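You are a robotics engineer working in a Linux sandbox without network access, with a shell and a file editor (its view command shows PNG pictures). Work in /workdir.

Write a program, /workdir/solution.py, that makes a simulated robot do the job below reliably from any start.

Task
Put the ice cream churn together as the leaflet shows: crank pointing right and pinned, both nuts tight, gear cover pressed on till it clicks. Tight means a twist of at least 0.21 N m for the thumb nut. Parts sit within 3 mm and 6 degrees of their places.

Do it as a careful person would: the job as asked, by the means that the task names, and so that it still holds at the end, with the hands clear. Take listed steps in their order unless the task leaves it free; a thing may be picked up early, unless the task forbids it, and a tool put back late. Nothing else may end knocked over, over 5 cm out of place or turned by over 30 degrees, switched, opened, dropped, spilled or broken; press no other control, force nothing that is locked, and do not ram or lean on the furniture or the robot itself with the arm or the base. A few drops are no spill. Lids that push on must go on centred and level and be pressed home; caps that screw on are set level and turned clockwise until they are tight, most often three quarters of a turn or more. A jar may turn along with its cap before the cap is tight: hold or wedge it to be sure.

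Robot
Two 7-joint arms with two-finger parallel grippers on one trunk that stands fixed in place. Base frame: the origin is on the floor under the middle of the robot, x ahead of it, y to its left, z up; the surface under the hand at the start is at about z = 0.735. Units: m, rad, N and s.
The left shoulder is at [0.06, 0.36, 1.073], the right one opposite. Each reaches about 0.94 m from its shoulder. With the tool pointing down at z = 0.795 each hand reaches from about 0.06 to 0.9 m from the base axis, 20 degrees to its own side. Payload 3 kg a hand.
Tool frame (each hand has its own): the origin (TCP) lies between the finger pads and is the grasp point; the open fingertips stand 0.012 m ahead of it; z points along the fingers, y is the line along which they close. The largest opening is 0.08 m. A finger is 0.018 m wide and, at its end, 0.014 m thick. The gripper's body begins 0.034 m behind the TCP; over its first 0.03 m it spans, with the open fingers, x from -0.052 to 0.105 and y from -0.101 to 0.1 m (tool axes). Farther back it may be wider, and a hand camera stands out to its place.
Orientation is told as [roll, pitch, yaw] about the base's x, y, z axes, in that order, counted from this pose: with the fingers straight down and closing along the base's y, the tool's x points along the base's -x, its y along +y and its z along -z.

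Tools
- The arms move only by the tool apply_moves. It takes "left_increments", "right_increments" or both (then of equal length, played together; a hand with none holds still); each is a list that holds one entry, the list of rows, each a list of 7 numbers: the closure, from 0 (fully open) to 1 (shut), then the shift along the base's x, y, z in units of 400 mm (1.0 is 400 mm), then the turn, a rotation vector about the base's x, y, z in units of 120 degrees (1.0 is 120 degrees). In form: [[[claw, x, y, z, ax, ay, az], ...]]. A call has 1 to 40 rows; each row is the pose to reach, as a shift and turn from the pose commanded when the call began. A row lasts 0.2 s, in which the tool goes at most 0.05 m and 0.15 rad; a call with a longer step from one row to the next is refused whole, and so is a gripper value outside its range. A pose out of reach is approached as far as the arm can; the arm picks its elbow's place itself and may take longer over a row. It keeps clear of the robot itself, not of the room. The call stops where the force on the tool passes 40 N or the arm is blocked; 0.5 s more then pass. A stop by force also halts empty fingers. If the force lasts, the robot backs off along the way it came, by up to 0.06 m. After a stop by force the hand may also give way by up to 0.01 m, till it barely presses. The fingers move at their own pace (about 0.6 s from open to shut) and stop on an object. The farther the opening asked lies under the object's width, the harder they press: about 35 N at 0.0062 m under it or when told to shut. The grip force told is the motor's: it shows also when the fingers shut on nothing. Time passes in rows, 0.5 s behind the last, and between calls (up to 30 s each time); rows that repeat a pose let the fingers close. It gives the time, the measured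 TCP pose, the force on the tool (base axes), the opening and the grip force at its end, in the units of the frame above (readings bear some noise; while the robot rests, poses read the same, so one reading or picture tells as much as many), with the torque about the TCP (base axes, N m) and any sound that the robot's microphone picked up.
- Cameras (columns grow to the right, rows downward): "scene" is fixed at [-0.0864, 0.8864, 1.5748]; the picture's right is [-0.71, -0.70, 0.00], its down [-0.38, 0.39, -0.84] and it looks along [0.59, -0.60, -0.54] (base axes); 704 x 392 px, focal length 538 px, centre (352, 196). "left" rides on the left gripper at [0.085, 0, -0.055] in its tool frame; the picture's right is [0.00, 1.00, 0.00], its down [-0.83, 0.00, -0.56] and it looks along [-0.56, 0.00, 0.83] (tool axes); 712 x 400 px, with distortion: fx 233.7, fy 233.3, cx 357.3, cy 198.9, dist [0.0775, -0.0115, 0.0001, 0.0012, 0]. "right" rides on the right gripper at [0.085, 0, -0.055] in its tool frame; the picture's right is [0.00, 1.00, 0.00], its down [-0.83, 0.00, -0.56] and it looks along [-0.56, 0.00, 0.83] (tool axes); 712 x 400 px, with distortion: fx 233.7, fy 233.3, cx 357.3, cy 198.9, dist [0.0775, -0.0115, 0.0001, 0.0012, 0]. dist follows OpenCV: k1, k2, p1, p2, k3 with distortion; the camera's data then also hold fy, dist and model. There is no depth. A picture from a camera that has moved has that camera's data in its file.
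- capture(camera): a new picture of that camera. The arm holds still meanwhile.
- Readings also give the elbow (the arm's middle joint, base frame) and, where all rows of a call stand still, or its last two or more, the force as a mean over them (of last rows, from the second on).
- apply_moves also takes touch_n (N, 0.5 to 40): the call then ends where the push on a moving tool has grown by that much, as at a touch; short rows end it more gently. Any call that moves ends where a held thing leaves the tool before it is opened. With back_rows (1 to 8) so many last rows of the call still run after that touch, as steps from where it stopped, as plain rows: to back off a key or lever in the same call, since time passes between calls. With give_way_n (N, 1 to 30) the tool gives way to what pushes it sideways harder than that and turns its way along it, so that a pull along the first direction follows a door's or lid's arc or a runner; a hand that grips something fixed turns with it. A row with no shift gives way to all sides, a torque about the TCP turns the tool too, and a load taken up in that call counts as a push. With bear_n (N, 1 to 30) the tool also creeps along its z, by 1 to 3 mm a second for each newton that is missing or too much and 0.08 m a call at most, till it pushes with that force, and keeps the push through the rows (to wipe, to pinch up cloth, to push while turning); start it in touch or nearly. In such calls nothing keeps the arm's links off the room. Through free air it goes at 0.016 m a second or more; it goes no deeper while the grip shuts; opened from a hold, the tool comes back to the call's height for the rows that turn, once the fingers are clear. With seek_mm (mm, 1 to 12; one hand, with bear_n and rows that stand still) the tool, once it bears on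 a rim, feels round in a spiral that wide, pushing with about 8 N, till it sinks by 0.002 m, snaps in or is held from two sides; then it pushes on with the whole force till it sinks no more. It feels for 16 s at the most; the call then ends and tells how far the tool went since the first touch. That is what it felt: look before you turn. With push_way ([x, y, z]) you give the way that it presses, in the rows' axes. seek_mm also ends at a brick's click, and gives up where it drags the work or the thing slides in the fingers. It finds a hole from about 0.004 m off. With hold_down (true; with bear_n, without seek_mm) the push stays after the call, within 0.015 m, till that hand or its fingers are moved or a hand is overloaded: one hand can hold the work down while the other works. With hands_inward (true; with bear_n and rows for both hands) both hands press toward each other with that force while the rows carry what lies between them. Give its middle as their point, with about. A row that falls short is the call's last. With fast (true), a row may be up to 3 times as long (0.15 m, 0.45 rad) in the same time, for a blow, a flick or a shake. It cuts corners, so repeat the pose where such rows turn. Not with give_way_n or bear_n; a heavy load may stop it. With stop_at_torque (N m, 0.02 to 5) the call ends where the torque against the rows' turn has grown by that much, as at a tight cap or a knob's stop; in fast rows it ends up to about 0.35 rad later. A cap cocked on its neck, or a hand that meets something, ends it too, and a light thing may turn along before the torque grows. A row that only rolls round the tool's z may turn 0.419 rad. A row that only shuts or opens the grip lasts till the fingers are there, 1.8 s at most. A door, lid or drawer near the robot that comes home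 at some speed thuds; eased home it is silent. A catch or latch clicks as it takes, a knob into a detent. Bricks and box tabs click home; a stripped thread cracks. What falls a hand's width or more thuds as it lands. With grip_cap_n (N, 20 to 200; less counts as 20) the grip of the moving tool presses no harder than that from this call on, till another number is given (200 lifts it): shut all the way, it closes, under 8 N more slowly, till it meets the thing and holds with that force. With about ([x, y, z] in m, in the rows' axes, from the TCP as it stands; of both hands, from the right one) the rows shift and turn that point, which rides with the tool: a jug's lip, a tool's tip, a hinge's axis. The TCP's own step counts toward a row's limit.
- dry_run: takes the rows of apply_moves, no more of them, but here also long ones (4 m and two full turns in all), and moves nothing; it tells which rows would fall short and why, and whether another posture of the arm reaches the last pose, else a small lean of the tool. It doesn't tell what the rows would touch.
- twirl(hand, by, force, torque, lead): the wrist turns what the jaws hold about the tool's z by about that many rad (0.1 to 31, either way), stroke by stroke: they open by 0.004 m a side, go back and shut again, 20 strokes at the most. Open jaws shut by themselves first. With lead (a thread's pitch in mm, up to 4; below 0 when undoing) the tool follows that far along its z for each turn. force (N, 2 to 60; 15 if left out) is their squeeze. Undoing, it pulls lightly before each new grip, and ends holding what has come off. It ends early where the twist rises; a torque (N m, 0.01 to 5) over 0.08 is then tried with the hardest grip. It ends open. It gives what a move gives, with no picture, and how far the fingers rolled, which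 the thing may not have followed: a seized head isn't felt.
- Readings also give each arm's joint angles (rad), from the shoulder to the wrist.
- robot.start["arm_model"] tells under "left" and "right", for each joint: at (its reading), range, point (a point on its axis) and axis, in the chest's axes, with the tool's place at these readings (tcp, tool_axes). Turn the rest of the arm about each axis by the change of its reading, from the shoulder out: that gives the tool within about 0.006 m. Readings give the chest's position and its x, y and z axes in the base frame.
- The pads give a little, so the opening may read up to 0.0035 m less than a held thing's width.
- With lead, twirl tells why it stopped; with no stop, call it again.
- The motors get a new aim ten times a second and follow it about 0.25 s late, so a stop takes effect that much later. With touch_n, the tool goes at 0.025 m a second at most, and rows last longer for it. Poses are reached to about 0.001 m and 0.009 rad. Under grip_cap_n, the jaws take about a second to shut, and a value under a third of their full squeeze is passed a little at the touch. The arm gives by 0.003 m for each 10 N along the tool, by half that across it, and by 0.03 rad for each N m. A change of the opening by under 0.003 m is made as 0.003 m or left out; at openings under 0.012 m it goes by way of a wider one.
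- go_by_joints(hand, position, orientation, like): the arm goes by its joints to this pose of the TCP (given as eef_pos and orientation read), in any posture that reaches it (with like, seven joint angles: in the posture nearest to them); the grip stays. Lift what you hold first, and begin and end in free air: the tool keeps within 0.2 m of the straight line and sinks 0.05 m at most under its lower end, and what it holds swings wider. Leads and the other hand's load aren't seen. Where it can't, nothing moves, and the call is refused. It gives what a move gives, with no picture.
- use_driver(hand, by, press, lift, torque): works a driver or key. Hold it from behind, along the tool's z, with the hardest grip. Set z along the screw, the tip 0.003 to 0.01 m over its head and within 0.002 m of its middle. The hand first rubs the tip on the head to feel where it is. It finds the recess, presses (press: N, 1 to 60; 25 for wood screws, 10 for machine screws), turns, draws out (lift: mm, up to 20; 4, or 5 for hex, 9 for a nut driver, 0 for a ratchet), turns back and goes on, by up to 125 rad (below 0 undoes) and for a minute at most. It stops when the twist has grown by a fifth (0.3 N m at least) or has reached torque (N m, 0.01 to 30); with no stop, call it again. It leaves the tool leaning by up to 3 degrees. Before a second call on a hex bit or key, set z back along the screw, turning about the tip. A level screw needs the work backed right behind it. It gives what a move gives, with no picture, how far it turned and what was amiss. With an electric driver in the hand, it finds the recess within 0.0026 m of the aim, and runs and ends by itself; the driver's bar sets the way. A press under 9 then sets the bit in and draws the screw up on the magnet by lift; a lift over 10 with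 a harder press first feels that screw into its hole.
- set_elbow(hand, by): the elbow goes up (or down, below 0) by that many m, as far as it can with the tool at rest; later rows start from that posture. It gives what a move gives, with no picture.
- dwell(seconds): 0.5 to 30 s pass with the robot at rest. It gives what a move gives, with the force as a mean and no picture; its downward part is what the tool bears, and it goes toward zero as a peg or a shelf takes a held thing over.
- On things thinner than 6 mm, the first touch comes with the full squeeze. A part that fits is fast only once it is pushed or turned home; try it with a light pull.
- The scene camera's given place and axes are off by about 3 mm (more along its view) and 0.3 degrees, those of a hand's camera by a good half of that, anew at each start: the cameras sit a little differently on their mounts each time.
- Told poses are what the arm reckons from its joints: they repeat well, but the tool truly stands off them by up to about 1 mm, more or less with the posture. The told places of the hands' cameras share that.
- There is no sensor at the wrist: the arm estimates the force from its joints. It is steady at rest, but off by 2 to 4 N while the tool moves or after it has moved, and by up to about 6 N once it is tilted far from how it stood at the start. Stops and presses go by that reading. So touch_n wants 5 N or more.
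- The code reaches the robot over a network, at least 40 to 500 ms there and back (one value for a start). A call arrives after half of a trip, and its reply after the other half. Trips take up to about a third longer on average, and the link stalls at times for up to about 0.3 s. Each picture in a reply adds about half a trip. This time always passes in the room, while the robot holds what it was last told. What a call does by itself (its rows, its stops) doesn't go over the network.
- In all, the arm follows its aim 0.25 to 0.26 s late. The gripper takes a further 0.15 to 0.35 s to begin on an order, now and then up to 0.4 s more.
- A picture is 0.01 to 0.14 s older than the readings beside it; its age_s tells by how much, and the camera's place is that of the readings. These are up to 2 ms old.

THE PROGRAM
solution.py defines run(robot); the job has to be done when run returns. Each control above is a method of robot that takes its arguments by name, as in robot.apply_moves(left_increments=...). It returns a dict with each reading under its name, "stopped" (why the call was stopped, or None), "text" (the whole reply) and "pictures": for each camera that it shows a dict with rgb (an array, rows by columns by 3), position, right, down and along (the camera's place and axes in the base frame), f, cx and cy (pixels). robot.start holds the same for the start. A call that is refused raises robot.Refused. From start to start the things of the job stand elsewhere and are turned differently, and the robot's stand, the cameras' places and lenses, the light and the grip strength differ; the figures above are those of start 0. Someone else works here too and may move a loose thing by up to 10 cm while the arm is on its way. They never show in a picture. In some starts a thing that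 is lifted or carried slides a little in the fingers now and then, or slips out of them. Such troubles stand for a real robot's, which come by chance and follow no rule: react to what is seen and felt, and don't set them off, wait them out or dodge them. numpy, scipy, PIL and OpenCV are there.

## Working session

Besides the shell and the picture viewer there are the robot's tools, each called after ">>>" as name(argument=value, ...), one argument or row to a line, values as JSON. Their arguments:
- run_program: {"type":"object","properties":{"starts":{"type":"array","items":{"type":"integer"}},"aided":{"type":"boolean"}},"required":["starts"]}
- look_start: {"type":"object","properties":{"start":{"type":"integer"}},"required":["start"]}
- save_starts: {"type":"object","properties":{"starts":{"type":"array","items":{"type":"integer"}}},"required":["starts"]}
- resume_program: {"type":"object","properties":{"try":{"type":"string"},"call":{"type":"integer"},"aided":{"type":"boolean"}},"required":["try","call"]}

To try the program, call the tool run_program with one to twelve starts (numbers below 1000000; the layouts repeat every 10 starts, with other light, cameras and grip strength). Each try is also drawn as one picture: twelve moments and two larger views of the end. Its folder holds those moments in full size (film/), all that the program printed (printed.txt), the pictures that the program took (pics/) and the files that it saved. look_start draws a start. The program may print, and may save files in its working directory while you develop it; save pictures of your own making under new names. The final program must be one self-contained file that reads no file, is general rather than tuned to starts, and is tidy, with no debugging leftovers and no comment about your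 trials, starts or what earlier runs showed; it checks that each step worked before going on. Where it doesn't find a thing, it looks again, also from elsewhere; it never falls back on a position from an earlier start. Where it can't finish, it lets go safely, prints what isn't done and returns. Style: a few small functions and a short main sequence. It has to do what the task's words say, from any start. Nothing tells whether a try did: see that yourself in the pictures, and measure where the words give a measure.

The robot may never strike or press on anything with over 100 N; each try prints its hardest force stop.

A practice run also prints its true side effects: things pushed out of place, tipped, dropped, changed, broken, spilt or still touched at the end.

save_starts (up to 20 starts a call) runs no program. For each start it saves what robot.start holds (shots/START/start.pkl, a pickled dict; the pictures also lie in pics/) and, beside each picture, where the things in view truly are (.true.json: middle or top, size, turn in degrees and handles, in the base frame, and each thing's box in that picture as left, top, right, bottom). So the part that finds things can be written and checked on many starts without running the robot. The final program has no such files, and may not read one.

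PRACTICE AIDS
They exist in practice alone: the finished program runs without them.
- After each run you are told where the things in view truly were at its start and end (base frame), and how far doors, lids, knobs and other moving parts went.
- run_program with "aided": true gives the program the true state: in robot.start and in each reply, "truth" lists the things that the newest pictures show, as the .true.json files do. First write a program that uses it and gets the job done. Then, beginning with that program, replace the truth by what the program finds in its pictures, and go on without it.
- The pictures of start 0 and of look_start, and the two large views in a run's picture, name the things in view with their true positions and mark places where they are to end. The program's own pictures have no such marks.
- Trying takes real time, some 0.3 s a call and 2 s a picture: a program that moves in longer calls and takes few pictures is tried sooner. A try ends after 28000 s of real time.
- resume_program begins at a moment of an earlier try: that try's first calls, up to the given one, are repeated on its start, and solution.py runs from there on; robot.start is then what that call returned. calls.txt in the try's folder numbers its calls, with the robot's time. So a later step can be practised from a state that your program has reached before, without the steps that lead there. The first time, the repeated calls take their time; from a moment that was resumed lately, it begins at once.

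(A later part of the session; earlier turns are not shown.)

```bash
cd /workdir && cat src/a_geom.py src/b_see.py
```

```text
"""Puts the ice cream churn together in the order of its leaflet. Units: mm, degrees and N."""
from contextlib import suppress
from dataclasses import dataclass
from functools import cache, cached_property
from itertools import islice, product

import cv2
import numpy as np
from scipy.ndimage import gaussian_filter1d
from scipy.spatial import cKDTree
from scipy.spatial.transform import Rotation

TABLE, NEAR, FAR, RIGHT, LEFT = 735.0, 515, 1100, -500, 640  # the table's height, and the part of it that is searched
UP = np.array([0.0, 0.0, 1.0])


# ---------------------------------------------------------------- geometry

def pose(x=0.0, y=0.0, z=0.0, yaw=0.0, pitch=0.0, roll=0.0):
    T = np.eye(4)
    T[:3, :3] = Rotation.from_euler('xyz', [roll, pitch, yaw], degrees=True).as_matrix()
    T[:3, 3] = x, y, z
    return T


def inv(T):
    return np.linalg.inv(T)


def moved(T, points):
    return np.asarray(points, float) @ T[:3, :3].T + T[:3, 3]


def unit(v):
    return v / (np.linalg.norm(v, axis=-1, keepdims=True) + 1e-12)


def wrap(angle, period=360):
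    return (angle + period / 2) % period - period / 2


def yaw_of(T):
    return np.degrees(np.arctan2(-T[0, 1], T[1, 1]))


def apart(A, B):
    """The distance and the angle between two poses."""
    return np.linalg.norm(A[:3, 3] - B[:3, 3]), np.degrees(Rotation.from_matrix(A[:3, :3].T @ B[:3, :3]).magnitude())


def line(a, b, step):
    """Points on a segment, each with its direction."""
    a, b = np.array(a, float), np.array(b, float)
    n = max(1, round(np.linalg.norm(b - a) / step))
    return np.c_[a + np.outer((np.arange(n) + 0.5) / n, b - a), np.tile(unit(b - a), (n, 1))]


class Box:
    def __init__(self, colour, x, y, z, at=pose()):
        self.colour, self.at = colour, at
        self.low, self.high = np.array([x, y, z], float).T

    def distance(self, p):
        return np.maximum(self.low - p, p - self.high).max(axis=-1)

    def edges(self, step, eye):
        corners = [np.where([i & 1, i & 2, i & 4], self.high, self.low) for i in range(8)]
        return [line(corners[i], corners[i | bit], step) for i in range(8) for bit in (1, 2, 4) if not i & bit]


class Tube:
    """A tube round z, or its sector within `arc` degrees of x. Two outer radii make it a cone."""

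    def __init__(self, colour, inner, outer, z, at=pose(), arc=180):
        self.colour, self.at, self.arc, self.z = colour, at, np.radians(arc), z
        self.inner, self.outer = inner, np.ones(2) * outer
        self.slope = (self.outer[1] - self.outer[0]) / (z[1] - z[0])
        r = self.outer.max()
        self.low, self.high = np.array([-r, -r, z[0]]), np.array([r, r, z[1]])

    def distance(self, p):
        r, up = np.hypot(p[..., 0], p[..., 1]), p[..., 2] - self.z[0]
        d = np.maximum((r - self.outer[0] - self.slope * up) / np.hypot(1, self.slope),
                       np.maximum(-up, p[..., 2] - self.z[1]))
        if self.inner:
            d = np.maximum(d, self.inner - r)
        if self.arc < np.pi:
            d = np.maximum(d, np.abs(p[..., 1]) * np.cos(self.arc) - p[..., 0] * np.sin(self.arc))
        return d

    def edges(self, step, eye):
        def at(r, a, z):
            return np.stack([r * np.cos(a), r * np.sin(a), z + 0 * a], -1)
        found, ends = [], [-self.arc, self.arc] if self.arc < np.pi else []
        for radii in [self.outer, [self.inner] * 2] if self.inner else [self.outer]:
            n = max(12, round(2 * self.arc * max(radii) / step))
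            a = self.arc * (2 * (np.arange(n) + 0.5) / n - 1)
            found += [np.c_[at(r, a, z), at(1, a + np.pi / 2, 0)] for r, z in zip(radii, self.z)]
            found += [line(at(radii[0], a, self.z[0]), at(radii[1], a, self.z[1]), step) for a in ends]
        found += [line(at(self.inner, a, z), at(r, a, z), step) for a in ends for r, z in zip(self.outer, self.z)]
        grazing = (self.outer[0] + self.slope * (eye[2] - self.z[0])) / (np.hypot(eye[0], eye[1]) + 1e-9)
        for side in (-1, 1) if abs(grazing) < 1 else ():
            a = np.arctan2(eye[1], eye[0]) + side * np.arccos(grazing)
            if np.cos(a) >= np.cos(self.arc):
                outline = line(at(self.outer[0], a, self.z[0]), at(self.outer[1], a, self.z[1]), step)
                found.append(outline * [1, 1, 1, 2, 2, 2])
        return found


class Shape:
    """A union of solids, less those without a colour."""

    def __init__(self, *solids):
        self.solids = [s for s in solids if s.colour]
        self.holes = [s for s in solids if not s.colour]
        corners = np.vstack([moved(s.at, [np.where([i & 1, i & 2, i & 4], s.high, s.low) for i in range(8)])
                             for s in self.solids])
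        self.low, self.high = corners.min(axis=0), corners.max(axis=0)
        self.size = np.linalg.norm(self.high - self.low)
        self.step = np.clip(self.size / 70, 1.2, 3.0)

    @staticmethod
    def distances(solids, p):
        return [s.distance((p - s.at[:3, 3]) @ s.at[:3, :3]) for s in solids]

    def distance(self, p):
        d = np.min(self.distances(self.solids, p), axis=0)
        return np.maximum(d, -np.min(self.distances(self.holes, p), axis=0)) if self.holes else d

    def colours(self, p):
        return np.array([s.colour for s in self.solids])[np.argmin(self.distances(self.solids, p), axis=0)]

    def edges(self, eye):
        """Points and directions of the creases, and of the outlines as seen from `eye`."""
        points, ways = [], []
        for s in self.solids + self.holes:
            e = np.vstack(s.edges(self.step, moved(inv(s.at), eye)))
            points.append(moved(s.at, e[:, :3]))
            ways.append(e[:, 3:] @ s.at[:3, :3].T)
        points, ways = np.vstack(points), np.vstack(ways)
        outline, ways = np.linalg.norm(ways, axis=1) > 1.5, unit(ways)
        u = unit(np.cross(ways, [0.31, 0.17, 0.93]))
        a = np.arange(16)[:, None, None] * np.pi / 8
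        filled = (self.distance(points + 0.6 * (u * np.cos(a) + np.cross(ways, u) * np.sin(a))) < 0).sum(axis=0)
        keep = (filled > 1) & (filled < 15) & (outline | (np.abs(filled - 8) > 1))
        return points[keep], ways[keep]

    def hides(self, points, eye):
        way, t = unit(eye - points), np.full(len(points), 0.7)
        hidden, live = np.zeros(len(points), bool), np.arange(len(points))
        end = np.linalg.norm(eye - points, axis=1)
        for _ in range(45):
            d = self.distance(points[live] + way[live] * t[live, None])
            hidden[live] = d < -0.15
            t[live] += np.maximum(d, 0.8)
            live = live[~hidden[live] & (t[live] < end[live])]
            if not len(live):
                break
        return hidden

    @cache
    def skin(self, step, margin=0.0):
        """Points on the surface, or `margin` off it, and their normals."""
        axes = [np.arange(a - margin - step / 3, b + margin + step, step) for a, b in zip(self.low, self.high)]
        p = np.stack(np.meshgrid(*axes), -1).reshape(-1, 3)
        p = p[np.abs(self.distance(p) - margin) < 0.7 * step]
        for _ in range(3):
            normal = unit(np.stack([self.distance(p + e) - self.distance(p - e) for e in 0.05 * np.eye(3)], -1))
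            p = p - normal * (self.distance(p) - margin)[:, None]
        keep = np.abs(self.distance(p) - margin) < 0.1
        return p[keep], normal[keep]


# ---------------------------------------------------------------- pictures

# Red over green, blue over green and green, as logarithms and relative to the table; then their spreads.
COLOURS = {
    'table': ((0.00, 0.00, -0.15), (0.04, 0.04, 0.6)), 'paper': ((0.19, 0.14, 0.2), (0.05, 0.05, 0.3)),
    'cream': ((0.14, 0.10, -0.1), (0.05, 0.05, 0.5)), 'white': ((0.15, 0.19, 0.1), (0.05, 0.05, 0.4)),
    'steel': ((0.14, 0.17, -0.5), (0.06, 0.06, 0.6)), 'black': ((0.16, 0.19, -0.95), (0.06, 0.06, 0.42)),
    'red': ((1.05, 0.10, -0.8), (0.25, 0.12, 0.8)), 'brown': ((0.45, -0.05, -0.7), (0.12, 0.10, 0.6)),
    'wood': ((0.50, -0.32, -0.7), (0.13, 0.17, 0.7)), 'brass': ((0.30, -0.42, -0.2), (0.10, 0.25, 0.6)),
    'blue': ((-0.40, 0.43, -0.3), (0.12, 0.09, 0.7))}


def tints(rgb):
    red, green, blue = np.moveaxis(np.log(rgb + 8), -1, 0)
    return np.stack([red - green, blue - green, green], -1)


class View:
    """A picture with its camera's pose; `fix` corrects the camera's seat on the hand, `green` is the table's tint."""

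    def __init__(self, picture, fix=pose(), green=0, screens=()):
        self.image, self.green = picture['rgb'].astype(np.float32), green
        u, _, vt = np.linalg.svd(np.array([picture['right'], picture['down'], picture['along']]).T)
        told = pose(*1000 * np.array(picture['position']))
        told[:3, :3] = u @ vt
        self.pose, self.screens = told @ fix, list(screens)
        self.eye = self.pose[:3, 3]
        self.focal = np.array([picture['f'], picture.get('fy', picture['f'])])
        self.centre = np.array([picture['cx'], picture['cy']]) - 0.5
        self.dist = picture.get('dist', np.zeros(5))

    def project(self, points):
        q = (points - self.eye) @ self.pose[:3, :3]
        x, y = (np.clip(q[..., i] / np.maximum(q[..., 2], 1), -1.7, 1.7) for i in (0, 1))
        k1, k2, p1, p2, k3 = self.dist
        r2 = x * x + y * y
        gain = 1 + r2 * (k1 + r2 * (k2 + r2 * k3))
        return self.centre + self.focal * np.stack([x * gain + 2 * p1 * x * y + p2 * (r2 + 2 * x * x),
                                                    y * gain + 2 * p2 * x * y + p1 * (r2 + 2 * y * y)], -1)

    def inside(self, uv, margin=4):
        return ((uv > margin) & (uv < np.array(self.image.shape[1::-1]) - 1 - margin)).all(axis=-1)

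    def sees(self, points, things):
        """Which of the points are in the picture, and behind none of the (shape, pose) pairs."""
        seen = self.inside(self.project(points))
        for shape, T in [*self.screens, *things]:
            eye, p = moved(inv(T), self.eye), moved(inv(T), points)
            middle, way = (shape.low + shape.high) / 2, unit(p - eye)
            near = np.linalg.norm(np.cross(middle - eye, way), axis=1) < np.linalg.norm(shape.high - middle)
            if (seen & near).any():
                seen[seen & near] = ~shape.hides(p[seen & near], eye)
        return seen

    def pixels(self, points):
        """Rows and columns; what is outside the picture lands on its border."""
        uv = self.project(points).round().astype(int)
        return uv[..., 1].clip(0, self.image.shape[0] - 1), uv[..., 0].clip(0, self.image.shape[1] - 1)

    @cached_property
    def likeness(self):
        """For each of the colours, how like it each pixel is, from 0 to 1."""
        seen = tints(cv2.GaussianBlur(self.image, (0, 0), 0.7)) - self.green
        misfit = np.array([(((seen - mean) / spread) ** 2).sum(axis=-1) for mean, spread in COLOURS.values()])
        misfit /= 2.8 ** (self.image > 249).sum(axis=-1)  # glare hides the colour
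        likeness = np.exp(0.5 * (misfit.min(axis=0).clip(0, 10) - misfit))
        likeness[1] = cv2.morphologyEx(likeness[1], cv2.MORPH_CLOSE, np.ones((41, 41)))  # paper, with what is printed on it
        return likeness

    def open_pixels(self, things):
        """The pixels that show none of the (shape, pose) pairs."""
        covered = np.ones(self.image.shape[:2], np.uint8)
        covered[1:-1, 1:-1] = 0
        for shape, T in [*self.screens, *things]:
            for solid in shape.solids:
                rim = moved(T @ solid.at, np.vstack(solid.edges(8, UP))[:, :3])
                if ((rim - self.eye) @ self.pose[:3, 2] > 30).any():
                    cv2.fillConvexPoly(covered, cv2.convexHull(self.project(rim).round().astype(np.int32)), 1)
        return cv2.dilate(covered, np.ones((5, 5))) == 0

    def steps(self, uv, normal, reach):
        """The clearest steps of colour along each normal: their offsets in pixels and weights from 0 to 1."""
        s = np.arange(-reach - 2, reach + 2.1, 0.5)
        along = normal[:, None, ::-1] * [1, -1]
        grids = [(uv[:, None] + s[:, None] * normal[:, None] + t * along).astype(np.float32) for t in (-1.2, 0, 1.2)]
        colour = sum(cv2.remap(self.image, g, None, cv2.INTER_LINEAR, borderMode=cv2.BORDER_REPLICATE) for g in grids) / 3
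        slope = 2 * np.linalg.norm(gaussian_filter1d(colour, 1.2, axis=1, order=1), axis=2)
        a, b, c = slope[:, :-2], slope[:, 1:-1], slope[:, 2:]
        contrast = b / (colour[:, 1:-1].mean(axis=2) + 40)
        weight = np.where((b > a) & (b >= c), contrast ** 2 / (contrast ** 2 + 0.06 ** 2), 0)
        offset = s[1:-1] + 0.25 * (a - c) / np.minimum(a - 2 * b + c, -1e-6)
        best = np.argsort(-weight, axis=1)[:, :2 + reach // 2]
        return np.take_along_axis(offset, best, 1).clip(-99, 99), np.take_along_axis(weight, best, 1)


def nudge(change, frame):
    """The motion that shifts along and turns about the axes of `frame`."""
    step = pose(*change[:3])
    step[:3, :3] = Rotation.from_rotvec(change[3:], degrees=True).as_matrix()
    return frame @ step @ inv(frame)


def measure(view, points, ways, frame, reach):
    """Steps near the projected edges, and how a nudge would move each edge along its normal."""
    uv = view.project(points)
    along = view.project(points + 0.1 * ways) - uv
    normal = unit(along)[:, ::-1] * [1, -1]
    slopes = [((view.project(moved(nudge(e, frame), points)) - uv) * normal).sum(axis=1) / 0.01
              for e in 0.01 * np.eye(6)]
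    return (*view.steps(uv, normal, reach), np.stack(slopes, 1))


def match(offset, weight, shift, sigma):
    """For each edge point, the fit of the step that suits a shift best, and its offset."""
    fits = weight * np.exp(-0.5 * ((offset - shift[..., None]) / sigma) ** 2)
    best = fits.argmax(axis=-1)[..., None]
    return np.take_along_axis(fits, best, -1)[..., 0], np.take_along_axis(offset + 0 * fits, best, -1)[..., 0]


def visible_edges(view, things, others, centre, within):
    """The things' edge points within a distance of `centre` that the view shows, and their directions."""
    points, ways = [], []
    for shape, T in things:
        p, w = shape.edges(moved(inv(T), view.eye))
        points.append(moved(T, p))
        ways.append(w @ T[:3, :3].T)
    points, ways = np.vstack(points), np.vstack(ways)
    keep = np.linalg.norm(points - centre, axis=1) < within
    keep &= np.linalg.norm(np.cross(ways, unit(points - view.eye)), axis=1) > 0.25
    keep[keep] = view.sees(points[keep], [*things, *others])
    return points[keep], ways[keep]


def fit(things, views, frame, spread, others=(), within=999):
    """Fits the edges of (shape, pose) pairs to the views, within `spread` along and about the axes of `frame`.

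    Returns the motion that does so, and the share of the edges that the pictures then bear out.
    """
    spread, total, motion, quality = np.array(spread, float), np.zeros(6), pose(), 0.0
    for wide in (True, False):
        placed, found = [(shape, motion @ T) for shape, T in things], []
        for view in views:
            points, ways = visible_edges(view, placed, others, frame[:3, 3], within)
            if len(points) > 5:
                found.append(measure(view, points, ways, frame, 16 if wide else 4))
        if not found:
            return motion, 0.0
        offset, weight, slopes = (np.concatenate(x) for x in zip(*found))
        slopes, starts = slopes * spread, [np.zeros(6)]
        if wide:
            tries = np.random.default_rng(0).normal(size=(1200, 6)) * np.linspace(0, 1.3, 1200)[:, None]
            few = slice(None, None, 1 + len(offset) // 250)
            scores = match(offset[few], weight[few], tries @ slopes[few].T, 1.6)[0].sum(axis=1)
            starts = tries[np.argsort(-scores)[:8]] * (spread > 0)
        quality = -1
        for start in starts:
            for sigma in (2, 2, 1.5, 1.5, 1.2, 1, 1, 0.8, 0.8, 0.8) if wide else (1,) * 3 + (0.8,) * 8:
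                fits, target = match(offset, weight, slopes @ start, sigma)
                start = np.linalg.solve(slopes.T * fits @ slopes + 4 * np.eye(6), slopes.T * fits @ target - 4 * total)
            if fits.mean() > quality:
                quality, change = fits.mean(), start
        motion, total = nudge(change * spread, frame) @ motion, total + change
    return motion, quality


def spin(yaws):
    return Rotation.from_rotvec(yaws[:, None] * UP, degrees=True)


@cache
class Figure:
    """A shape as it lies on the table, tipped by two angles: points on it, and a ring of points round it."""
    ways = np.array([pose(yaw=a, pitch=b)[:3, 2] for b in (8, 22, 36, 50, 65) for a in range(0, 360, 30)])

    def __init__(self, shape, period, pitch, roll):
        rng, tip = np.random.default_rng(0), pose(pitch=pitch, roll=roll)
        skin, normals = shape.skin(6 if shape is LEAFLET else 1.5)
        self.period, self.rest = period if pitch % 180 == 0 else 360, pose(z=-moved(tip, skin)[:, 2].min()) @ tip
        points, normals, names = moved(self.rest, skin), moved(tip, normals), shape.colours(skin)
        self.radius = np.ptp(points[:, :2], axis=0).max() / 2

        ring = rng.uniform(points.min(axis=0) - 9, points.max(axis=0) + 9, (20000, 3)) * [1, 1, 0]
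        footprint = cKDTree(points[:, :2])
        gap, nearest = footprint.query(ring[:, :2], distance_upper_bound=9)
        keep = np.flatnonzero(np.abs(gap - 4 - self.radius / 60) < 1.2)[:60]
        self.ring, self.outward = ring[keep], unit((ring[keep] - points[nearest[keep]]) * [1, 1, 0])
        beside = [points[i, 2] for i in footprint.query_ball_point(self.ring[:, :2], gap[keep] + 3)]
        self.ring[:, 2], self.rise = [z.min() for z in beside], np.outer([np.ptp(z) for z in beside], UP)

        telling = np.where(names == 'mirror', normals[:, 2] > 0.6, normals[:, 2] > -0.9)
        colours = np.array([list(COLOURS).index(name.replace('mirror', 'steel')) for name in names])
        odds = telling * (1 + 2 * normals[:, 2].clip(0)) / np.sqrt(np.bincount(colours, telling)[colours] + 1)
        pick = rng.choice(len(points), 200, p=odds / odds.sum())
        self.points, self.colours, self.main = points[pick], colours[pick], np.bincount(colours, telling).argmax()
        shown = np.array([(normals[pick] @ way).clip(0) * ~shape.hides(skin[pick], 1e3 * way @ tip[:3, :3]) for way in self.ways])
        shown /= 1 + 2 * normals[pick, 2].clip(0)
        self.shares = shown / (shown.sum(axis=1, keepdims=True) + 0.02 * shown.sum(axis=1).max())

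    def at(self, place):
        return pose(*place[:2], TABLE, place[2]) @ self.rest

    def place(self, T):
        T = T @ inv(self.rest)
        return np.array([*T[:2, 3], yaw_of(T)])

    def score(self, places, views, masks):
        """For rows of x, y and yaw: how well the open pixels suit the figure (1 at best), and how many views of it they make."""
        turns, origins = spin(places[:, 2]), np.c_[places[:, :2], np.full(len(places), TABLE)]
        points, ring = (origins[:, None] + p @ turns.inv().as_matrix() for p in (self.points, self.ring))
        sums = np.zeros((4, len(places)))
        for view, mask in zip(views, masks):
            eye = turns.inv().apply(view.eye - origins)
            behind = ((eye[:, None] - self.ring) * self.outward).sum(axis=-1, keepdims=True) < 0
            on, off = view.pixels(points), view.pixels(ring + behind * self.rise)
            shown = self.shares[((eye - self.points.mean(axis=0)) @ self.ways.T).argmax(axis=1)] * mask[on]
            clear = mask[off] / len(self.ring)
            terms = shown * view.likeness[(self.colours, *on)], shown, clear * (view.likeness[0][off] - view.likeness[self.main][off]), clear
            sums += np.array([t.sum(axis=1) for t in terms]) * (400 / np.linalg.norm(eye, axis=1).clip(400)) ** 2
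        alike, shown, bare, clear = sums
        return alike / (shown + 0.2) + 0.5 * (bare / (clear + 0.2) - 1), shown

    def search(self, views, masks, turn):
        """The likeliest places on the table with a yaw within `turn`, the best first."""
        rng, points = np.random.default_rng(0), self.points[self.colours == self.main]
        spots = np.mgrid[NEAR:FAR:4, RIGHT:LEFT:4, 0:1].reshape(3, -1).T + (TABLE + points[:, 2].mean()) * UP
        seen = [(mask[view.pixels(spots)], view.likeness[self.main][view.pixels(spots)]) for view, mask in zip(views, masks)]
        odds = (sum(shown * alike for shown, alike in seen) / sum((shown for shown, _ in seen), 0.5)) ** 3 + 1e-9
        yaws = rng.uniform(-turn, turn, 3000)
        tries = rng.choice(spots, 3000, p=odds / odds.sum()) - spin(yaws).apply(rng.choice(points, 3000))
        tries, scale = np.c_[tries[:, :2], yaws], np.array([self.radius, self.radius, 57])
        for wobble in (0.25, 0.18, 0.12, 0.08, 0.05, 0.03, 0):
            tries = tries.clip([NEAR, RIGHT, -turn], [FAR, LEFT, turn])
            tries, best = tries[np.argsort(-self.score(tries, views, masks)[0])], []
            while len(tries) and len(best) < 8 + 100 * wobble:
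                best.append(tries[0])
                tries = tries[np.linalg.norm(wrap(tries - tries[0], np.array([1e4, 1e4, self.period or 1])) / scale, axis=1) > 0.5]
            tries = np.vstack([best, *(best + wobble * scale * rng.normal(size=(24, len(best), 3)))])
        return np.array(best)
```

```bash
cd /workdir && cat src/c_parts.py src/d_arm.py
```

```text
# ---------------------------------------------------------------- parts
# A part's origin is at its foot; its axes are those of the finished churn: x away from the robot, y to the left.

def lying(y, z):
    return pose(0, y, z, pitch=90)


TUB = Shape(
    Tube('wood', 78.2, 85.7, (0, 117)), Tube('wood', 0, 78.3, (0, 14)), Tube('mirror', 41.6, 44.3, (0, 26)),
    *[Box('mirror', (45.4, 79), (-1.5, 1.5), (0, 83), pose(yaw=a)) for a in (61, 119, -61, -119)],
    *[Box('red', (-25.7, 25.7), (81.3, 109), (120, 128), pose(yaw=a)) for a in (0, 180)],
    *[Tube('mirror', 0, 4, (127.9, 148.3), pose(y=y)) for y in (-97, 97)])
CAN = Shape(Tube('mirror', 37, 37.7, (0, 98)), Tube('steel', 35.6, 37.1, (0, 98)), Tube('steel', 0, 35.7, (0, 3)))
DASHER = Shape(
    Tube('mirror', 0, 4.8, (0, 111)), Box('mirror', (-3.5, 3.5), (-3.5, 3.5), (110.9, 126)),
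    *[Box('cream', (-33.5, 33.5), (-2.2, 2.2), z, pose(yaw=a)) for a in (0, 90) for z in ((0, 8), (36, 43), (68, 75))],
    *[Box('cream', (26, 33.5), (-2.2, 2.2), (0, 75), pose(yaw=a)) for a in (0, 90, 180, 270)])
LID = Shape(Tube('white', 5.9, 41.5, (0, 10.7)), Tube('white', 5.9, 12.9, (10.6, 22)))
PACK = Shape(Tube('blue', 47.6, 74, (0, 90.5), pose(-61), arc=55), Tube('white', 0, 11.3, (90.4, 109.5)))
FRAME = Shape(
    Box('red', (-16, 16), (-84.1, 84.1), (0, 8)), Box('red', (-69, 46.5), (-10.6, 10.6), (0, 19)),
    *[Box('red', (-26, 26), (84, 110.8), (0, 8), pose(yaw=a)) for a in (0, 180)],
    Tube('red', 0, 22.8, (0, 20.5)), Tube(None, 0, 18.8, (8, 20.6)),
    Box('steel', (-106, -68.9), (-6, 6), (7, 19)), Tube(None, 0, 2.7, (6.9, 19.1), pose(-96.3)),
    *[Tube(None, 0, r, (-0.1, 8.1), pose(y=y)) for y, r in ((97, 4.5), (-97, 4.5), (0, 5.8))])
NUT = Shape(Tube('brass', 4.5, 13, (5, 18)), Tube('brass', 4.5, 8, (0, 5.1)))
GEAR = Shape(
    Tube('brass', 0, 15, (0, 7.7)), Tube('brass', 0, 9, (7.6, 26)), Box(None, (-3.9, 3.9), (-3.9, 3.9), (-0.1, 26.1)),
    *[Box('brass', (-17.5, 17.5), (-1, 1), (0, 7.7), pose(yaw=22.5 * i + 3)) for i in range(8)])
COVER = Shape(Tube('black', 0, 19, (0, 4.1)), Tube('black', 0, 22.6, (4, 23)), Tube('black', 0, (22.6, 21.2), (23, 24.5)))
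CRANK = Shape(
    Tube('red', 0, 12.4, (-16, 0), lying(0, 12.4)), Box(None, (-16.1, 0.1), (-6.5, 6.5), (5.9, 18.9)),
    Box('red', (-12.5, -4.5), (-70, -10), (5.9, 18.9)),
    *[Tube('brown', 0, r, x, lying(-70, 12.4)) for r, x in ((12, (-60, -25)), ((12, 8.6), (-25, -14.5)), (8.6, (-14.5, -2)))])
PIN = Shape(Tube('mirror', 0, 2.2, (0, 20.1)), Tube('brass', 0, 7.4, (20, 35)), Tube('brass', 0, (7.4, 6.3), (35, 36)))
HOLDER = Shape(Tube('brown', 0, 17, (0, 4)), Tube('brown', 0, 10.8, (3.9, 19.6)))
LEAFLET = Shape(Box('paper', (0, 2), (-210, 210), (0, 297), pose(pitch=27)))
HAND = Shape(
    Box('hand', (-22, 22), (-102, 102), (34, 110)), Box('hand', (-32, 32), (-102, 102), (55, 110)),
    Box('hand', (-112, -72), (-16, 16), (44, 86)), Box('hand', (-85, -20), (-10, 10), (65, 100)),
    Box('hand', (30, 54), (-18, 18), (44, 83)), Tube('hand', 0, 48, (110, 200)), Box('hand', (-40, 40), (-90, 90), (110, 170)))


@cache
def fingers(opening):
    return Shape(*[Box('hand', (-wide, wide), (opening / 2, opening / 2 + thick), z, pose(yaw=a)) for a in (0, 180)
                   for wide, thick, z in ((9.5, 14, (-12, 0)), (11, 17, (0, 12)), (11, 23, (12, 24)), (11, 29, (24, 40)))])


class PadOutlines:
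    """The edges of the open pads that stand out best in the hand's camera."""
    low, high = np.zeros(3), np.ones(3)
    corners = np.array([[-6.05, 43.26, -11.94], [-7.21, 50.39, -11.09], [-9.46, 49.04, 4.66], [8.91, 48.39, 5.28],
                        [10.13, 43.12, 4.5]])

    def edges(self, eye):
        e = np.vstack([line(0.9 * a + 0.1 * b, 0.1 * a + 0.9 * b, 0.7)
                       for c in (self.corners, self.corners * [1, -1, 1]) for a, b in zip(c, c[1:])])
        return e[:, :3], e[:, 3:]

    def hides(self, points, eye):
        return np.zeros(len(points), bool)


def all_round(z):
    return [pose(z=z, yaw=a) for a in range(0, 360, 15)]


def both_ways(G):
    return [G, G @ pose(yaw=180)]


@dataclass(eq=False)
class Part:
    name: str
    shape: Shape
    period: int = 360        # the turn after which it is the same again; 0 for round parts
    grips: list = ()         # poses of the hand on it
    width: float = 0         # between the fingers
    parent: 'Part' = None    # what it goes onto
    seat: np.ndarray = None  # where it comes to rest there
    entry: tuple = ()        # the shift from that place to where it stands free
    tips: list = ()          # the other ways in which it can lie, as pitch and roll
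    base: object = None      # the part or the arm that carries it
    local: np.ndarray = None  # its pose there, or in the room
    figure: Figure = None    # how it lies on the table
    lost: bool = True

    @property
    def pose(self):
        return self.base.pose @ self.local if self.base else self.local

    @pose.setter
    def pose(self, T):
        self.local = inv(self.base.pose) @ T if self.base else T

    @property
    def body(self):
        return self.shape, self.pose

    @property
    def mounted(self):
        return isinstance(self.base, Part)

    def hand_to(self, base):
        T, self.base = self.pose, base
        self.pose = T

    def turns(self):
        return [pose(yaw=a) for a in range(0, 360, self.period or 15)]


def churn():
    """The parts in the order of the leaflet."""
    over, side = (180, 0), (90, 0)
    tub = Part('tub', TUB, 180)
    can = Part('can', CAN, 0, [pose(z=86)], 76, tub, pose(z=14), (0, 0, 104), [side, over])
    dasher = Part('dasher', DASHER, 90, [pose(z=119)], 9, can, pose(z=4), (0, 0, 96), [(45, 90)])
    lid = Part('lid', LID, 0, [pose(z=24)], 26, can, pose(z=91), (0, 0, 41), [over])
    packs = [Part('pack', PACK, 360, all_round(106), 22.5, tub, pose(yaw=a) @ pose(61, 0, 14), (0, 0, 104), [side, (-90, 0)])
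             for a in (0, 180)]
    frame = Part('frame', FRAME, 360, both_ways(pose(-37, 0, 14)), 21, tub, pose(z=128), (0, 0, 21), [over])
    nuts = [Part('nut', NUT, 0, [pose(z=17)], 27, frame, pose(0, y, 15.5), (0, 0, 6), [side, over]) for y in (97, -97)]
    gear = Part('gear', GEAR, 90, all_round(26)[:6], 18, frame, pose(z=8), (0, 0, 13), [(115, 0), over])
    cover = Part('cover', COVER, 0, [pose(z=19)], 45, frame, pose(z=18), (0, 0, 17), [side, over])
    crank = Part('crank', CRANK, 360, both_ways(pose(-8.5, -27, 16, 90)), 8.5, frame, pose(-70, 0, 0.6), (-39, 0, 0), [over])
    pin = Part('pin', PIN, 0, [pose(z=37)], 14, frame, pose(-96.3, 0, -0.5), (0, 0, 21), [side, over])
    return [tub, can, dasher, lid, *packs, frame, *nuts, gear, cover, crank, pin]


# ---------------------------------------------------------------- arms

class Setback(Exception):
    """A step went wrong and may be tried again."""


class Arm:
    """One arm. A hand's pose has its origin at the TCP, z up the fingers and the camera toward -x."""

    def __init__(self, robot, side):
        self.robot, self.side = robot, side
        self.sign = 1 if side == 'left' else -1
        self.shoulder = np.array([60, 360 * self.sign, 1073])
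        self.read(robot.start)
        self.aim, self.opening, self.home = self.pose, 80, pose(470, 400 * self.sign, 1060)
        self.calibrate(robot.start['pictures'][side])

    def read(self, reply):
        position, angles, width, joints = (np.array(reply[f'{self.side}_{name}']) for name in (
            'eef_pos', 'orientation', 'gripper_width', 'joint angles'))
        self.pose = pose(*1000 * position, *np.degrees(angles[::-1]))
        self.reply, self.width, self.wrist = reply, 1000 * width, np.degrees(joints[6])

    def numbers(self, H, wrist=-45):
        """x, y, z, yaw, pitch and roll; the yaw is counted so that the last joint stands within half a turn of `wrist`."""
        roll, pitch, yaw = Rotation.from_matrix(H[:3, :3]).as_euler('xyz', degrees=True)
        away = H[:2, 3] - self.shoulder[:2]
        middle = np.degrees(np.arctan2(away[1], away[0])) + wrist * self.sign
        return np.array([*H[:3, 3], middle + wrap(yaw - middle), pitch, roll])

    def slack(self, H):
        """How much farther the arm could stretch at this pose."""
        wrist = moved(inv(H), self.shoulder) - 207 * UP
        return 719 - np.hypot(wrist[2], np.hypot(wrist[0], wrist[1]) - 88)

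    def strain(self, H):
        """What it costs to stand so: little in the middle of the arm's ranges, infinite beyond them."""
        away = H[:2, 3] - self.shoulder[:2]
        turn = self.numbers(H)[3] - np.degrees(np.arctan2(away[1], away[0]))
        if self.slack(H) < 7 or abs(turn + 45 * self.sign) > 150 or H[2, 2] < 0.45:
            return np.inf
        return abs(turn) / 120 + max(0, 30 - self.slack(H)) / 12

    def rows(self, path):
        return [[[1 - self.opening / 80, *((H[:3, 3] - self.aim[:3, 3]) / 400).tolist(),
                  *(Rotation.from_matrix(H[:3, :3] @ self.aim[:3, :3].T).as_rotvec(degrees=True) / 120).tolist()]
                 for H in path]]

    def play(self, path, **options):
        """Runs one call along the poses; tells why it ended early, if it did."""
        reply = self.robot.apply_moves(**{self.side + '_increments': self.rows(path)}, **options)
        self.read(reply)
        stop = reply['stopped'] or next((key for key in reply if 'out of reach' in key), None)
        self.aim = self.pose if stop or 'bear_n' in options else path[-1]
        return stop

    def path(self, goal, step=35):
        start = self.numbers(self.aim, self.wrist)
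        end = self.numbers(goal, self.wrist if apart(self.aim, goal)[1] < 10 else -45)
        count = int(max(np.linalg.norm(end[:3] - start[:3]) / step, np.linalg.norm(end[3:] - start[3:]) / 7)) + 1
        return [pose(*n) for n in np.linspace(start, end, count + 1)[1:]]

    def drawn_in(self, H):
        while self.slack(H) < 2:
            H = pose(*unit(self.shoulder - H[:3, 3])) @ H
        return H

    def move(self, goal, step=35, **options):
        """Goes straight to the pose, or as nearly as the arm reaches, by `step` mm a row."""
        path = [self.drawn_in(H) for H in self.path(goal, step)]
        turn = sum(apart(A, B)[1] for A, B in zip(path, path[1:]))
        for piece in np.array_split(path, int(max(len(path) / 39, turn / 140)) + 1):
            stop = self.play(piece, **options)
            if stop:
                return stop

    def go(self, goal, step, **options):
        stop = self.move(goal, step, **options)
        if stop:
            raise Setback(stop)

    def bear(self, way, force, **options):
        return self.play([self.pose] * 8, bear_n=force, push_way=list(way), **options)

    def twirl(self, **options):
        self.read(self.robot.twirl(hand=self.side, **options))
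        self.aim, self.opening = self.pose, min(80, self.width)
        return self.reply['stopped'] or ''

    def set_jaws(self, opening):
        self.opening = opening
        self.play([self.aim])

    def calibrate(self, picture):
        """Finds how the camera truly sits from the outlines of the open finger pads, and how it shows the table."""
        view, H = View(picture), self.pose
        guesses = [H @ pose(d, 0, -d) @ inv(H) for d in (0, 3, -3)]
        fits = [(g, *fit([(PadOutlines(), g @ H)], [view], H, (1.5, 1.5, 1.5, 0, 0, 0))) for g in guesses]
        guess, motion, _ = max(fits, key=lambda f: f[2])
        self.fix = inv(view.pose) @ inv(motion @ guess) @ view.pose
        table = np.array(list(product(range(540, 900, 6), range(-400, 500, 6), [TABLE])))
        self.green = np.median(tints(view.image[view.pixels(table[view.inside(view.project(table))])]), axis=0) - [0, 0, 0.05]

    def look(self):
        picture = self.robot.capture(camera=self.side)['pictures'][self.side]
        return View(picture, self.fix, self.green, [(fingers(round(self.width) - 2), self.pose @ pose(z=-1))])
```

```bash
cd /workdir && cat src/e_plan.py src/f_bench.py src/g_job.py
```

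```text
# ---------------------------------------------------------------- planning

LEANS = range(-48, 49, 8)


class Relief:
    """The heights of things over the table, on a grid of 2 mm."""

    def __init__(self, bodies):
        self.top = np.full((500, 900), TABLE)
        for shape, T in bodies:
            points = moved(T, shape.skin(6 if shape is LEAFLET else 1.5)[0])
            np.maximum.at(self.top, self.cells(points), points[:, 2])

    def cells(self, points):
        return tuple(((points[:, :2] - [300, -900]) / 2).astype(int).clip(0, np.array(self.top.shape) - 1).T)

    def under(self, points):
        """Whether the points can be lowered to where they are."""
        return (points[:, 2] > self.top[self.cells(points)]).all()

    def risk(self, H, opening):
        """What it costs to lower a hand to this pose: nothing with room to spare, infinite if it would hit."""
        for cost, (finger_room, hand_room) in ((0, (4, 14)), (0.7, (2, 8)), (2, (0, 4))):
            if self.under(moved(H, hand_points(round(opening), finger_room, hand_room))):
                return cost
        return np.inf


@cache
def hand_points(opening, finger_room, hand_room):
    """Points round the hand's underside with that much room; fingertips need none below or between them."""
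    tips = fingers(opening).skin(2, finger_room)[0]
    tips = tips[(np.abs(tips[:, 1]) > opening / 2 + 4) & (tips[:, 2] > -12.1)]
    body, normals = HAND.skin(5, hand_room)
    return np.vstack([tips, body[normals[:, 2] < 0.5]])


@dataclass
class Plan:
    cost: float
    arm: Arm
    grip: np.ndarray  # the hand's pose on the part
    end: np.ndarray   # the part's pose where it goes


def jaw_gap(part):
    return min(80, part.width + 16)


def best_stance(arm, relief, places, grip, opening, lift, entry=(0, 0, 0)):
    """The cost of the easiest of a part's equal poses for this grip, and that pose."""
    best = np.inf, None
    for cost, i in sorted((arm.strain(T @ grip), i) for i, T in enumerate(places)):
        if cost >= best[0]:
            break
        H = places[i] @ grip
        if abs(H[2, 1]) < 0.3 and arm.slack(pose(z=lift - H[2, 3]) @ H) > 0:
            cost += relief.risk(H, opening)
            cost += relief.risk(places[i] @ pose(*entry) @ grip, opening) if any(entry[:2]) else 0
            best = min(best, (cost, places[i]), key=lambda b: b[0])
    return best


def plan_move(arms, part, start, end, relief_here, relief_there, entry=(0, 0, 0), leans=LEANS):
    """The easiest way to take a part from one pose to another in one grip, or None."""
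    best = None
    starts, ends = ([T @ turn for turn in part.turns()] for T in (start, end))
    for lean, arm, grip in product(sorted(leans, key=abs), arms, part.grips):
        cost = abs(lean) / 16
        if best and cost >= best.cost:
            break
        grip = grip @ pose(pitch=lean)
        grip = pose(z=max(0, 11 * abs(np.sin(np.radians(lean))) + 12 * np.cos(np.radians(lean)) - 12)) @ grip
        lift = TABLE + 160 + grip[2, 3]
        put, there = best_stance(arm, relief_there, ends, grip, min(80, part.width + 6), lift, entry)
        pick, here = best_stance(arm, relief_here, starts, grip, jaw_gap(part), lift) if put < np.inf else (put, None)
        if cost + put + pick < (best.cost if best else np.inf):
            turn = inv(start) @ here
            best = Plan(cost + put + pick, arm, turn @ grip, there @ inv(turn))
    return best


# ---------------------------------------------------------------- what stands where

class Bench:
    def __init__(self):
        self.parts, self.leaflet, self.holder = churn(), Part('leaflet', LEAFLET), Part('holder', HOLDER, 0)
        self.tub = self.parts[0]

    def bodies(self, *but):
        known = [p for p in [*self.parts, self.holder] if not (self.tub if p.mounted else p).lost]
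        return [p.body for p in known if p not in but]

    def relief(self, *but, more=()):
        return Relief([*self.bodies(*but), *more, *[self.leaflet.body] * (not self.leaflet.lost)])

    def built(self):
        return [self.tub] + [p for p in self.parts if p.mounted]

    def loose(self):
        return [p for p in self.parts if not p.base and not p.lost]

    def find(self, part, views, tipped):
        """Searches the table for a lost part, standing or, if `tipped`, also lying in any other way."""
        others, best = self.bodies(), 0
        masks = [view.open_pixels(others) for view in views]
        for tip in [(0, 0), *part.tips * tipped]:
            figure = Figure(part.shape, part.period, *tip)
            places = figure.search(views, masks, {TUB: 100, LEAFLET: 45}.get(part.shape, 360))
            for place in places[figure.score(places, views, masks)[0] > 0.22]:
                T, wide = figure.at(place), 1.5 + figure.radius / 25
                motion, quality = fit([(part.shape, T)], views, pose(*T[:3, 3]), (wide, wide, 0, 0, 0, 4), others)
                score = figure.score(figure.place(motion @ T)[None], views, masks)[0][0]
                if quality > 0.4 and score > 0.25 and quality + score - 0.05 * any(tip) > best:
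                    best = quality + score - 0.05 * any(tip)
                    part.pose, part.figure, part.lost = motion @ T, figure, False

    def find_lost(self, views, tipped):
        for part in sorted(self.parts, key=lambda p: -p.shape.size) + [self.leaflet]:
            if part.lost:
                self.find(part, views, tipped)
        if self.holder.lost and not self.parts[-1].lost:
            self.holder.pose, self.holder.lost = self.parts[-1].pose, False

    def check(self, view):
        """Marks the loose parts as lost that the view shows to be gone from their places; tells whether any are."""
        loose = self.loose()
        for part in loose:
            things = self.built() if part is self.tub else [part]
            others = self.bodies(*things)
            score, shown = part.figure.score(part.figure.place(part.pose)[None], [view], [view.open_pixels(others)])
            if shown > 0.4 and score < 0.15:
                part.lost = fit([p.body for p in things], [view], part.pose, (1, 1, 0, 0, 0, 0), others)[1] < 0.35
        return any(part.lost for part in loose)

    def measure(self, part, views, spread):
        """Refines a part's pose, within a spread along and about the room's axes; tells how well its edges fit."""
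        motion, quality = fit([part.body], views, pose(*part.pose[:3, 3]), spread, self.bodies(part))
        part.pose = motion @ part.pose
        return quality

    def measure_bore(self, gear, view):
        """Turns the gear by whole teeth till its square bore lies as the view shows."""
        top = gear.pose @ pose(z=26)
        gear.pose = max((gear.pose @ pose(yaw=22.5 * i) for i in (0, 1, -1, 2)),
                        key=lambda T: fit([(GEAR, T)], [view], top, (0.3, 0.3, 0, 0, 0, 1), within=7)[1])

    def measure_churn(self, view, centre, within):
        """Refines where the tub and all that is on it stand, from the edges near a point."""
        built = self.built()
        motion, quality = fit([p.body for p in built], [view], pose(*centre), (2, 2, 0, 0, 0, 1), self.bodies(*built), within)
        self.tub.pose = motion @ self.tub.pose
        return quality

    def measure_held(self, part, view):
        """Follows a held part that has slid or swung between the fingers."""
        hand, others = part.base.pose, self.bodies(part)
        still, slid = (fit([part.body], [view], hand, spread, others)
                       for spread in ((0.1, 0.1, 0, 0, 0, 0.2), (1, 0.3, 2.5, 0.7, 3, 0.7)))
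        motion, quality = slid if slid[1] > still[1] + 0.08 else still
        part.pose = motion @ part.pose
        return quality

    def free_spots(self, part, *more):
        """Poses on the table with room round them, the nearest first."""
        near = cKDTree(np.vstack([moved(T, shape.skin(6)[0])[:, :2] for shape, T in [*self.bodies(part), *more]]))
        spots = [pose(x, y, TABLE) for x in range(575, 800, 25) for y in range(-350, 526, 25)]
        rooms = [near.query(moved(T, part.shape.skin(6)[0])[:, :2])[0].min() for T in spots]
        costs = [apart(T, part.pose)[0] - 6 * min(room, 80) for T, room in zip(spots, rooms)]
        return [spots[i] for i in np.argsort(costs) if rooms[i] > 25]


# ---------------------------------------------------------------- the job

WORK_SPOT = pose(722, 80, TABLE)  # where both arms reach all over the tub
LOOKOUTS = [[pose(600, 400, 1000), pose(790, 280, 1000), pose(600, -60, 1000), pose(790, -200, 1000)],
            [pose(700, 520, 1000, -40), pose(780, 100, 1020, 40), pose(560, 200, 1000), pose(700, -380, 1000, 40),
             pose(780, -10, 1020, -40), pose(560, -220, 1000)]]
MISSES = [(0, 0, 0), (0, 0, 0), (1, 0, 1), (-1, 0, -1), (0, 1, -1), (0, -1, 1), (2, 0, 2), (-2, 0, -2)]
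THREAD, NUT_TRAVEL, NUT_TORQUE = 1.25, 7.5, 0.35
COVER_TRAVEL = 1.6


class Job:
    def __init__(self, robot):
        self.arms, self.bench = [Arm(robot, 'left'), Arm(robot, 'right')], Bench()
        self.taken_from = None

    # -------- moving and looking

    def travel(self, arm, goal):
        """Sends the other arm home, then goes over the goal."""
        for other in self.arms:
            if other is not arm and apart(other.aim, other.home)[0] > 5:
                self.cruise(other, other.home)
        self.cruise(arm, goal)

    def cruise(self, arm, goal):
        """Rises, with its load, clear of all that stands, and goes over the goal."""
        parts = [p for p in self.bench.parts if p.local is not None]
        points = np.vstack([hand_points(80, 0, 4)] + [moved(p.local, p.shape.skin(6)[0]) for p in parts if p.base is arm])
        depth = -min((points @ H[2, :3]).min() for H in [arm.aim, *arm.path(goal)])
        tops = [moved(p.pose, p.shape.skin(6)[0])[:, 2].max() for p in parts if p.base is not arm]
        height = max(tops + [TABLE + 150]) + 14 + depth
        if arm.aim[2, 3] < height:
            arm.go(pose(z=height - arm.aim[2, 3]) @ arm.aim, 25)
        arm.go(pose(z=max(0, height - goal[2, 3])) @ goal, 35)

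    def look(self, arm):
        """A picture that shows nothing to have moved."""
        view = arm.look()
        if self.bench.check(view):
            raise Setback('something has been moved')
        return view

    def survey(self):
        """Looks over the table, and again from elsewhere, till no part is lost."""
        views, tipped = [], self.bench.tub.local is not None
        for lookouts in LOOKOUTS:
            if not any(part.lost for part in self.bench.parts):
                return
            for H in lookouts:
                arm = self.arms[int(H[1, 3] < 50)]
                arm.opening = 80
                self.travel(arm, H)
                views.append(arm.look())
                self.bench.check(views[-1])
            self.bench.find_lost(views, tipped)
            tipped = True

    # -------- taking and putting

    def approach(self, arm, part, grip):
        """Brings the open fingers round the part, measuring it on the way."""
        planned, H = part.pose, part.pose @ grip
        self.travel(arm, arm.drawn_in(pose(*H[:2, 3], TABLE + 200, yaw_of(H))))
        views = [self.look(arm)]
        self.bench.measure(part, views, (2, 2, 0, 0, 0, 2 * bool(part.figure.period)))
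        self.cruise(arm, part.pose @ grip)
        arm.go(pose(z=40) @ part.pose @ grip, 15)
        views.append(self.look(arm))
        part.lost = self.bench.measure(part, views, (1, 1, 0, 0, 0, 2 * bool(part.figure.period))) < 0.35
        if part.shape is GEAR:
            self.bench.measure_bore(part, views[-1])
        if part.lost or np.any(np.array(apart(planned, part.pose)) > (6, 10)):
            raise Setback(f'the {part.name} is not where it was')
        arm.go(pose(z=22) @ part.pose @ grip, 9)
        arm.go(part.pose @ grip, 4, touch_n=8)

    def take(self, part, plan):
        arm = plan.arm
        arm.opening = jaw_gap(part)
        self.approach(arm, part, plan.grip)
        arm.set_jaws(0)
        if abs(arm.width - part.width) > 3:
            part.lost = True
            raise Setback(f'the {part.name} is not in the grip')
        self.bench.measure(part, [arm.look()], (0.7, 0.7, 0, 0, 0, 1))
        self.taken_from = part.pose
        part.hand_to(arm)
        arm.go(pose(z=25) @ arm.aim, 6)

    def hover(self, part, place):
        """Brings the held part to a pose; gives a picture from there, which tells how it now lies in the hand."""
        arm = part.base
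        arm.go(place @ inv(part.local), 15)
        view = arm.look()
        if abs(arm.width - part.width) > 3:
            raise Setback(f'the {part.name} has slipped')
        self.bench.measure_held(part, view)
        return view

    def let_go(self, part, base):
        arm = part.base
        part.hand_to(base)
        arm.set_jaws(min(80, arm.width + 6))
        arm.go(pose(z=30) @ arm.aim, 8)

    def put_down(self, part, place):
        arm = part.base
        self.travel(arm, place @ inv(part.local))
        self.hover(part, pose(z=25) @ place)
        arm.move(pose(z=-4) @ place @ inv(part.local), 2, touch_n=6)
        self.let_go(part, None)
        if place[2, 2] > 0.9:
            part.figure = Figure(part.shape, part.period, 0, 0)
        part.pose = part.figure.at(part.figure.place(part.pose))
        self.look(arm)

    def set_aside(self, part, spots):
        """Moves a part to the first of the spots that it can be taken to; tells whether there was one."""
        here, there = self.bench.relief(), self.bench.relief(part)
        plan = next(filter(None, (plan_move(self.arms, part, part.pose, T, here, there) for T in islice(spots, 8))), None)
        if plan:
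            self.take(part, plan)
            self.put_down(part, plan.end)
        return bool(plan)

    def plan_mount(self, part, start):
        here, there = self.bench.relief(part, more=[(part.shape, start)]), self.bench.relief(part)
        leans = [0] if part.shape is NUT else LEANS
        return plan_move(self.arms, part, start, part.parent.pose @ part.seat, here, there, part.entry, leans)

    def prepare(self, part):
        """A plan to mount the part; where it can't be had as it stands, it or a neighbour is set aside first."""
        bench = self.bench
        for _ in range(4):
            plan = self.plan_mount(part, part.pose)
            if plan:
                return plan
            if not self.set_aside(part, (T for T in bench.free_spots(part)[:60] if self.plan_mount(part, T))):
                neighbours = sorted(set(bench.loose()) - {part, bench.tub}, key=lambda p: apart(p.pose, part.pose)[0])
                if not any(self.set_aside(other, bench.free_spots(other)) for other in neighbours[:3]):
                    break
        raise Setback(f'no way to take the {part.name}')

    # -------- the steps

    def fetch(self, tub):
        """Slides the tub to where it is worked on, after clearing its way."""
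        for _ in range(4):
            if apart(tub.pose, WORK_SPOT)[0] < 12:
                return
            way = [pose(*p, yaw_of(tub.pose)) for p in np.linspace(tub.pose[:3, 3], WORK_SPOT[:3, 3], 5)]
            for part in self.bench.loose()[1:]:
                points = moved(part.pose, part.shape.skin(6)[0])[:, :2]
                if min(np.linalg.norm(points - T[:2, 3], axis=1).min() for T in way[1:]) < 116:
                    self.set_aside(part, self.bench.free_spots(part, *[(TUB, T) for T in way]))
            self.pull(tub)
        raise Setback('the tub does not come')

    def pull(self, tub):
        """Slides the tub by its rim, gripped where the pull also turns it square."""
        relief, options = self.bench.relief(), []
        shift, turn = WORK_SPOT[:2, 3] - tub.pose[:2, 3], np.radians(-yaw_of(tub.pose))
        for arm, angle, flip in product(self.arms, range(0, 360, 5), (90, -90)):
            grip = pose(yaw=angle) @ pose(82, 0, 108, flip)
            lever = (tub.pose @ grip)[:2, 3] - tub.pose[:2, 3]
            miss = abs(lever[0] * shift[1] - lever[1] * shift[0] - 60 ** 2 * turn) - 0.2 * lever @ shift
            cost = arm.strain(tub.pose @ grip) + arm.strain(WORK_SPOT @ grip)
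            options.append((miss / 200 + cost + relief.risk(tub.pose @ grip, 30), arm, grip))
        _, arm, grip = min(options, key=lambda option: option[0])
        arm.opening = 30
        self.approach(arm, tub, grip)
        tub.lost = True
        arm.set_jaws(0)
        arm.go(WORK_SPOT @ grip, 6)
        arm.set_jaws(30)
        arm.go(pose(z=70) @ arm.aim, 12)
        self.survey()

    def mount(self, part):
        plan = self.prepare(part)
        turn = inv(part.parent.pose @ part.seat) @ plan.end
        self.take(part, plan)
        self.insert(part, turn)
        if part.shape is NUT:
            self.tighten(part)
        else:
            if part.shape is COVER:
                self.press(part)
            self.let_go(part, part.parent)
            self.inspect(plan.arm, part)

    def insert(self, part, turn):
        """Pushes the held part gently to its seat; where it catches, it feels its way, or looks and aims anew."""
        arm, depth, out = part.base, np.linalg.norm(part.entry), unit(np.array(part.entry))

        def seat(off=0.0):
            return part.parent.pose @ part.seat @ pose(*off * out)

        def seated():
            return (inv(seat()) @ part.pose)[:3, 3] @ out < 2.5

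        self.travel(arm, seat(depth) @ turn @ inv(part.local))
        for x, y, yaw in MISSES:
            view = self.hover(part, pose(z=22) @ seat(depth) @ turn)
            self.bench.tub.lost = self.bench.measure_churn(view, seat()[:3, 3], 15 + part.shape.size) < 0.3
            if self.bench.tub.lost:
                raise Setback('the churn is not where it was')
            miss = pose(0, 1.3 * x, 1.3 * y) if out[0] else pose(1.3 * x, 1.3 * y, 0, 220 * yaw / part.shape.size)
            grip = miss @ turn @ inv(part.local)
            arm.go(seat(depth + 3) @ grip, 4)
            arm.move(seat(-4) @ grip, 1 + depth / 70, touch_n=6)
            if not seated():
                arm.bear(-seat()[:3, :3] @ out, 8, give_way_n=1.5)
            if abs(arm.width - part.width) > 3:
                raise Setback(f'the {part.name} has slipped')
            if seated():
                return
            arm.go(seat(depth + 3) @ grip, 3)
        raise Setback(f'the {part.name} does not go in')

    def inspect(self, arm, part):
        """Makes sure by a picture that the part sits where it was put."""
        view, put = arm.look(), part.pose
        quality = self.bench.measure(part, [view], (0.5, 0.5, 0, 0, 0, 0.3))

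    def press(self, cover):
        arm = cover.base
        for force in (20, 30, 30):
            arm.bear(-UP, force)
            if 'heard' in arm.reply:
                return
        if (inv(cover.parent.pose @ cover.seat) @ cover.pose)[2, 3] > 0.6 - COVER_TRAVEL:
            raise Setback('the cover does not click')

    def tighten(self, nut):
        """Runs the nut down its stud till the twist has risen and a picture shows it down."""
        arm, grip = nut.base, inv(nut.local)[2, 3]
        nut.hand_to(nut.parent)
        stud = nut.local[:2, 3] = nut.seat[:2, 3]
        for _ in range(7):
            stop = arm.twirl(by=31, lead=THREAD, torque=NUT_TORQUE)
            height = max(nut.seat[2, 3] - NUT_TRAVEL, nut.local[2, 3] - THREAD * 31 / 2 / np.pi)
            nut.local = pose(*stud, height)
            arm.go(pose(z=30) @ arm.aim, 8)
            H = max((nut.pose @ T @ pose(z=grip) for T in nut.turns()), key=lambda H: -arm.strain(H))
            arm.go(pose(z=30) @ H, 8)
            view = arm.look()
            self.bench.measure_churn(view, nut.pose[:3, 3], 60)
            if self.bench.measure(nut, [view], (0.2, 0.2, 3, 0, 0, 0)) < 0.3:
                break
            if 'twist' in stop and nut.local[2, 3] < nut.seat[2, 3] - NUT_TRAVEL + 2:
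                return
            arm.go(pose(*nut.pose[:3, 3] + grip * UP, yaw_of(H)), 4, touch_n=8)
        nut.hand_to(None)
        nut.lost = True
        raise Setback('the nut does not go down')

    # -------- setbacks

    def recover(self):
        """Empties the hands: what is still held goes back to where it was taken, what has slipped is lost."""
        for part in self.bench.parts:
            arm = part.base
            if arm in self.arms and abs(arm.width - part.width) <= 3:
                with suppress(Setback):
                    self.put_down(part, self.taken_from)
            if part.base in self.arms:
                part.hand_to(None)
                part.lost = True
        for arm in self.arms:
            if arm.opening == 0:
                arm.set_jaws(min(80, arm.width + 10))

    def achieve(self, step, part):
        """Tries a step till it is done; tells whether it is."""
        for _ in range(7):
            try:
                self.survey()
                if part.lost or self.bench.tub.lost:
                    raise Setback(f'the {part.name if part.lost else "tub"} is nowhere to be seen')
                step(part)
                return True
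            except Setback as setback:
                print(f'{part.name}: {setback}')
                self.recover()
        return False

    def park(self):
        for arm in self.arms:
            with suppress(Setback):
                self.cruise(arm, arm.home)


def run(robot):
    job = Job(robot)
    parts = job.bench.parts
    for i, part in enumerate(parts):
        if not job.achieve(job.mount if i else job.fetch, part):
            print('Not done:', ', '.join(p.name for p in parts[i:]))
            break
    job.park()
```

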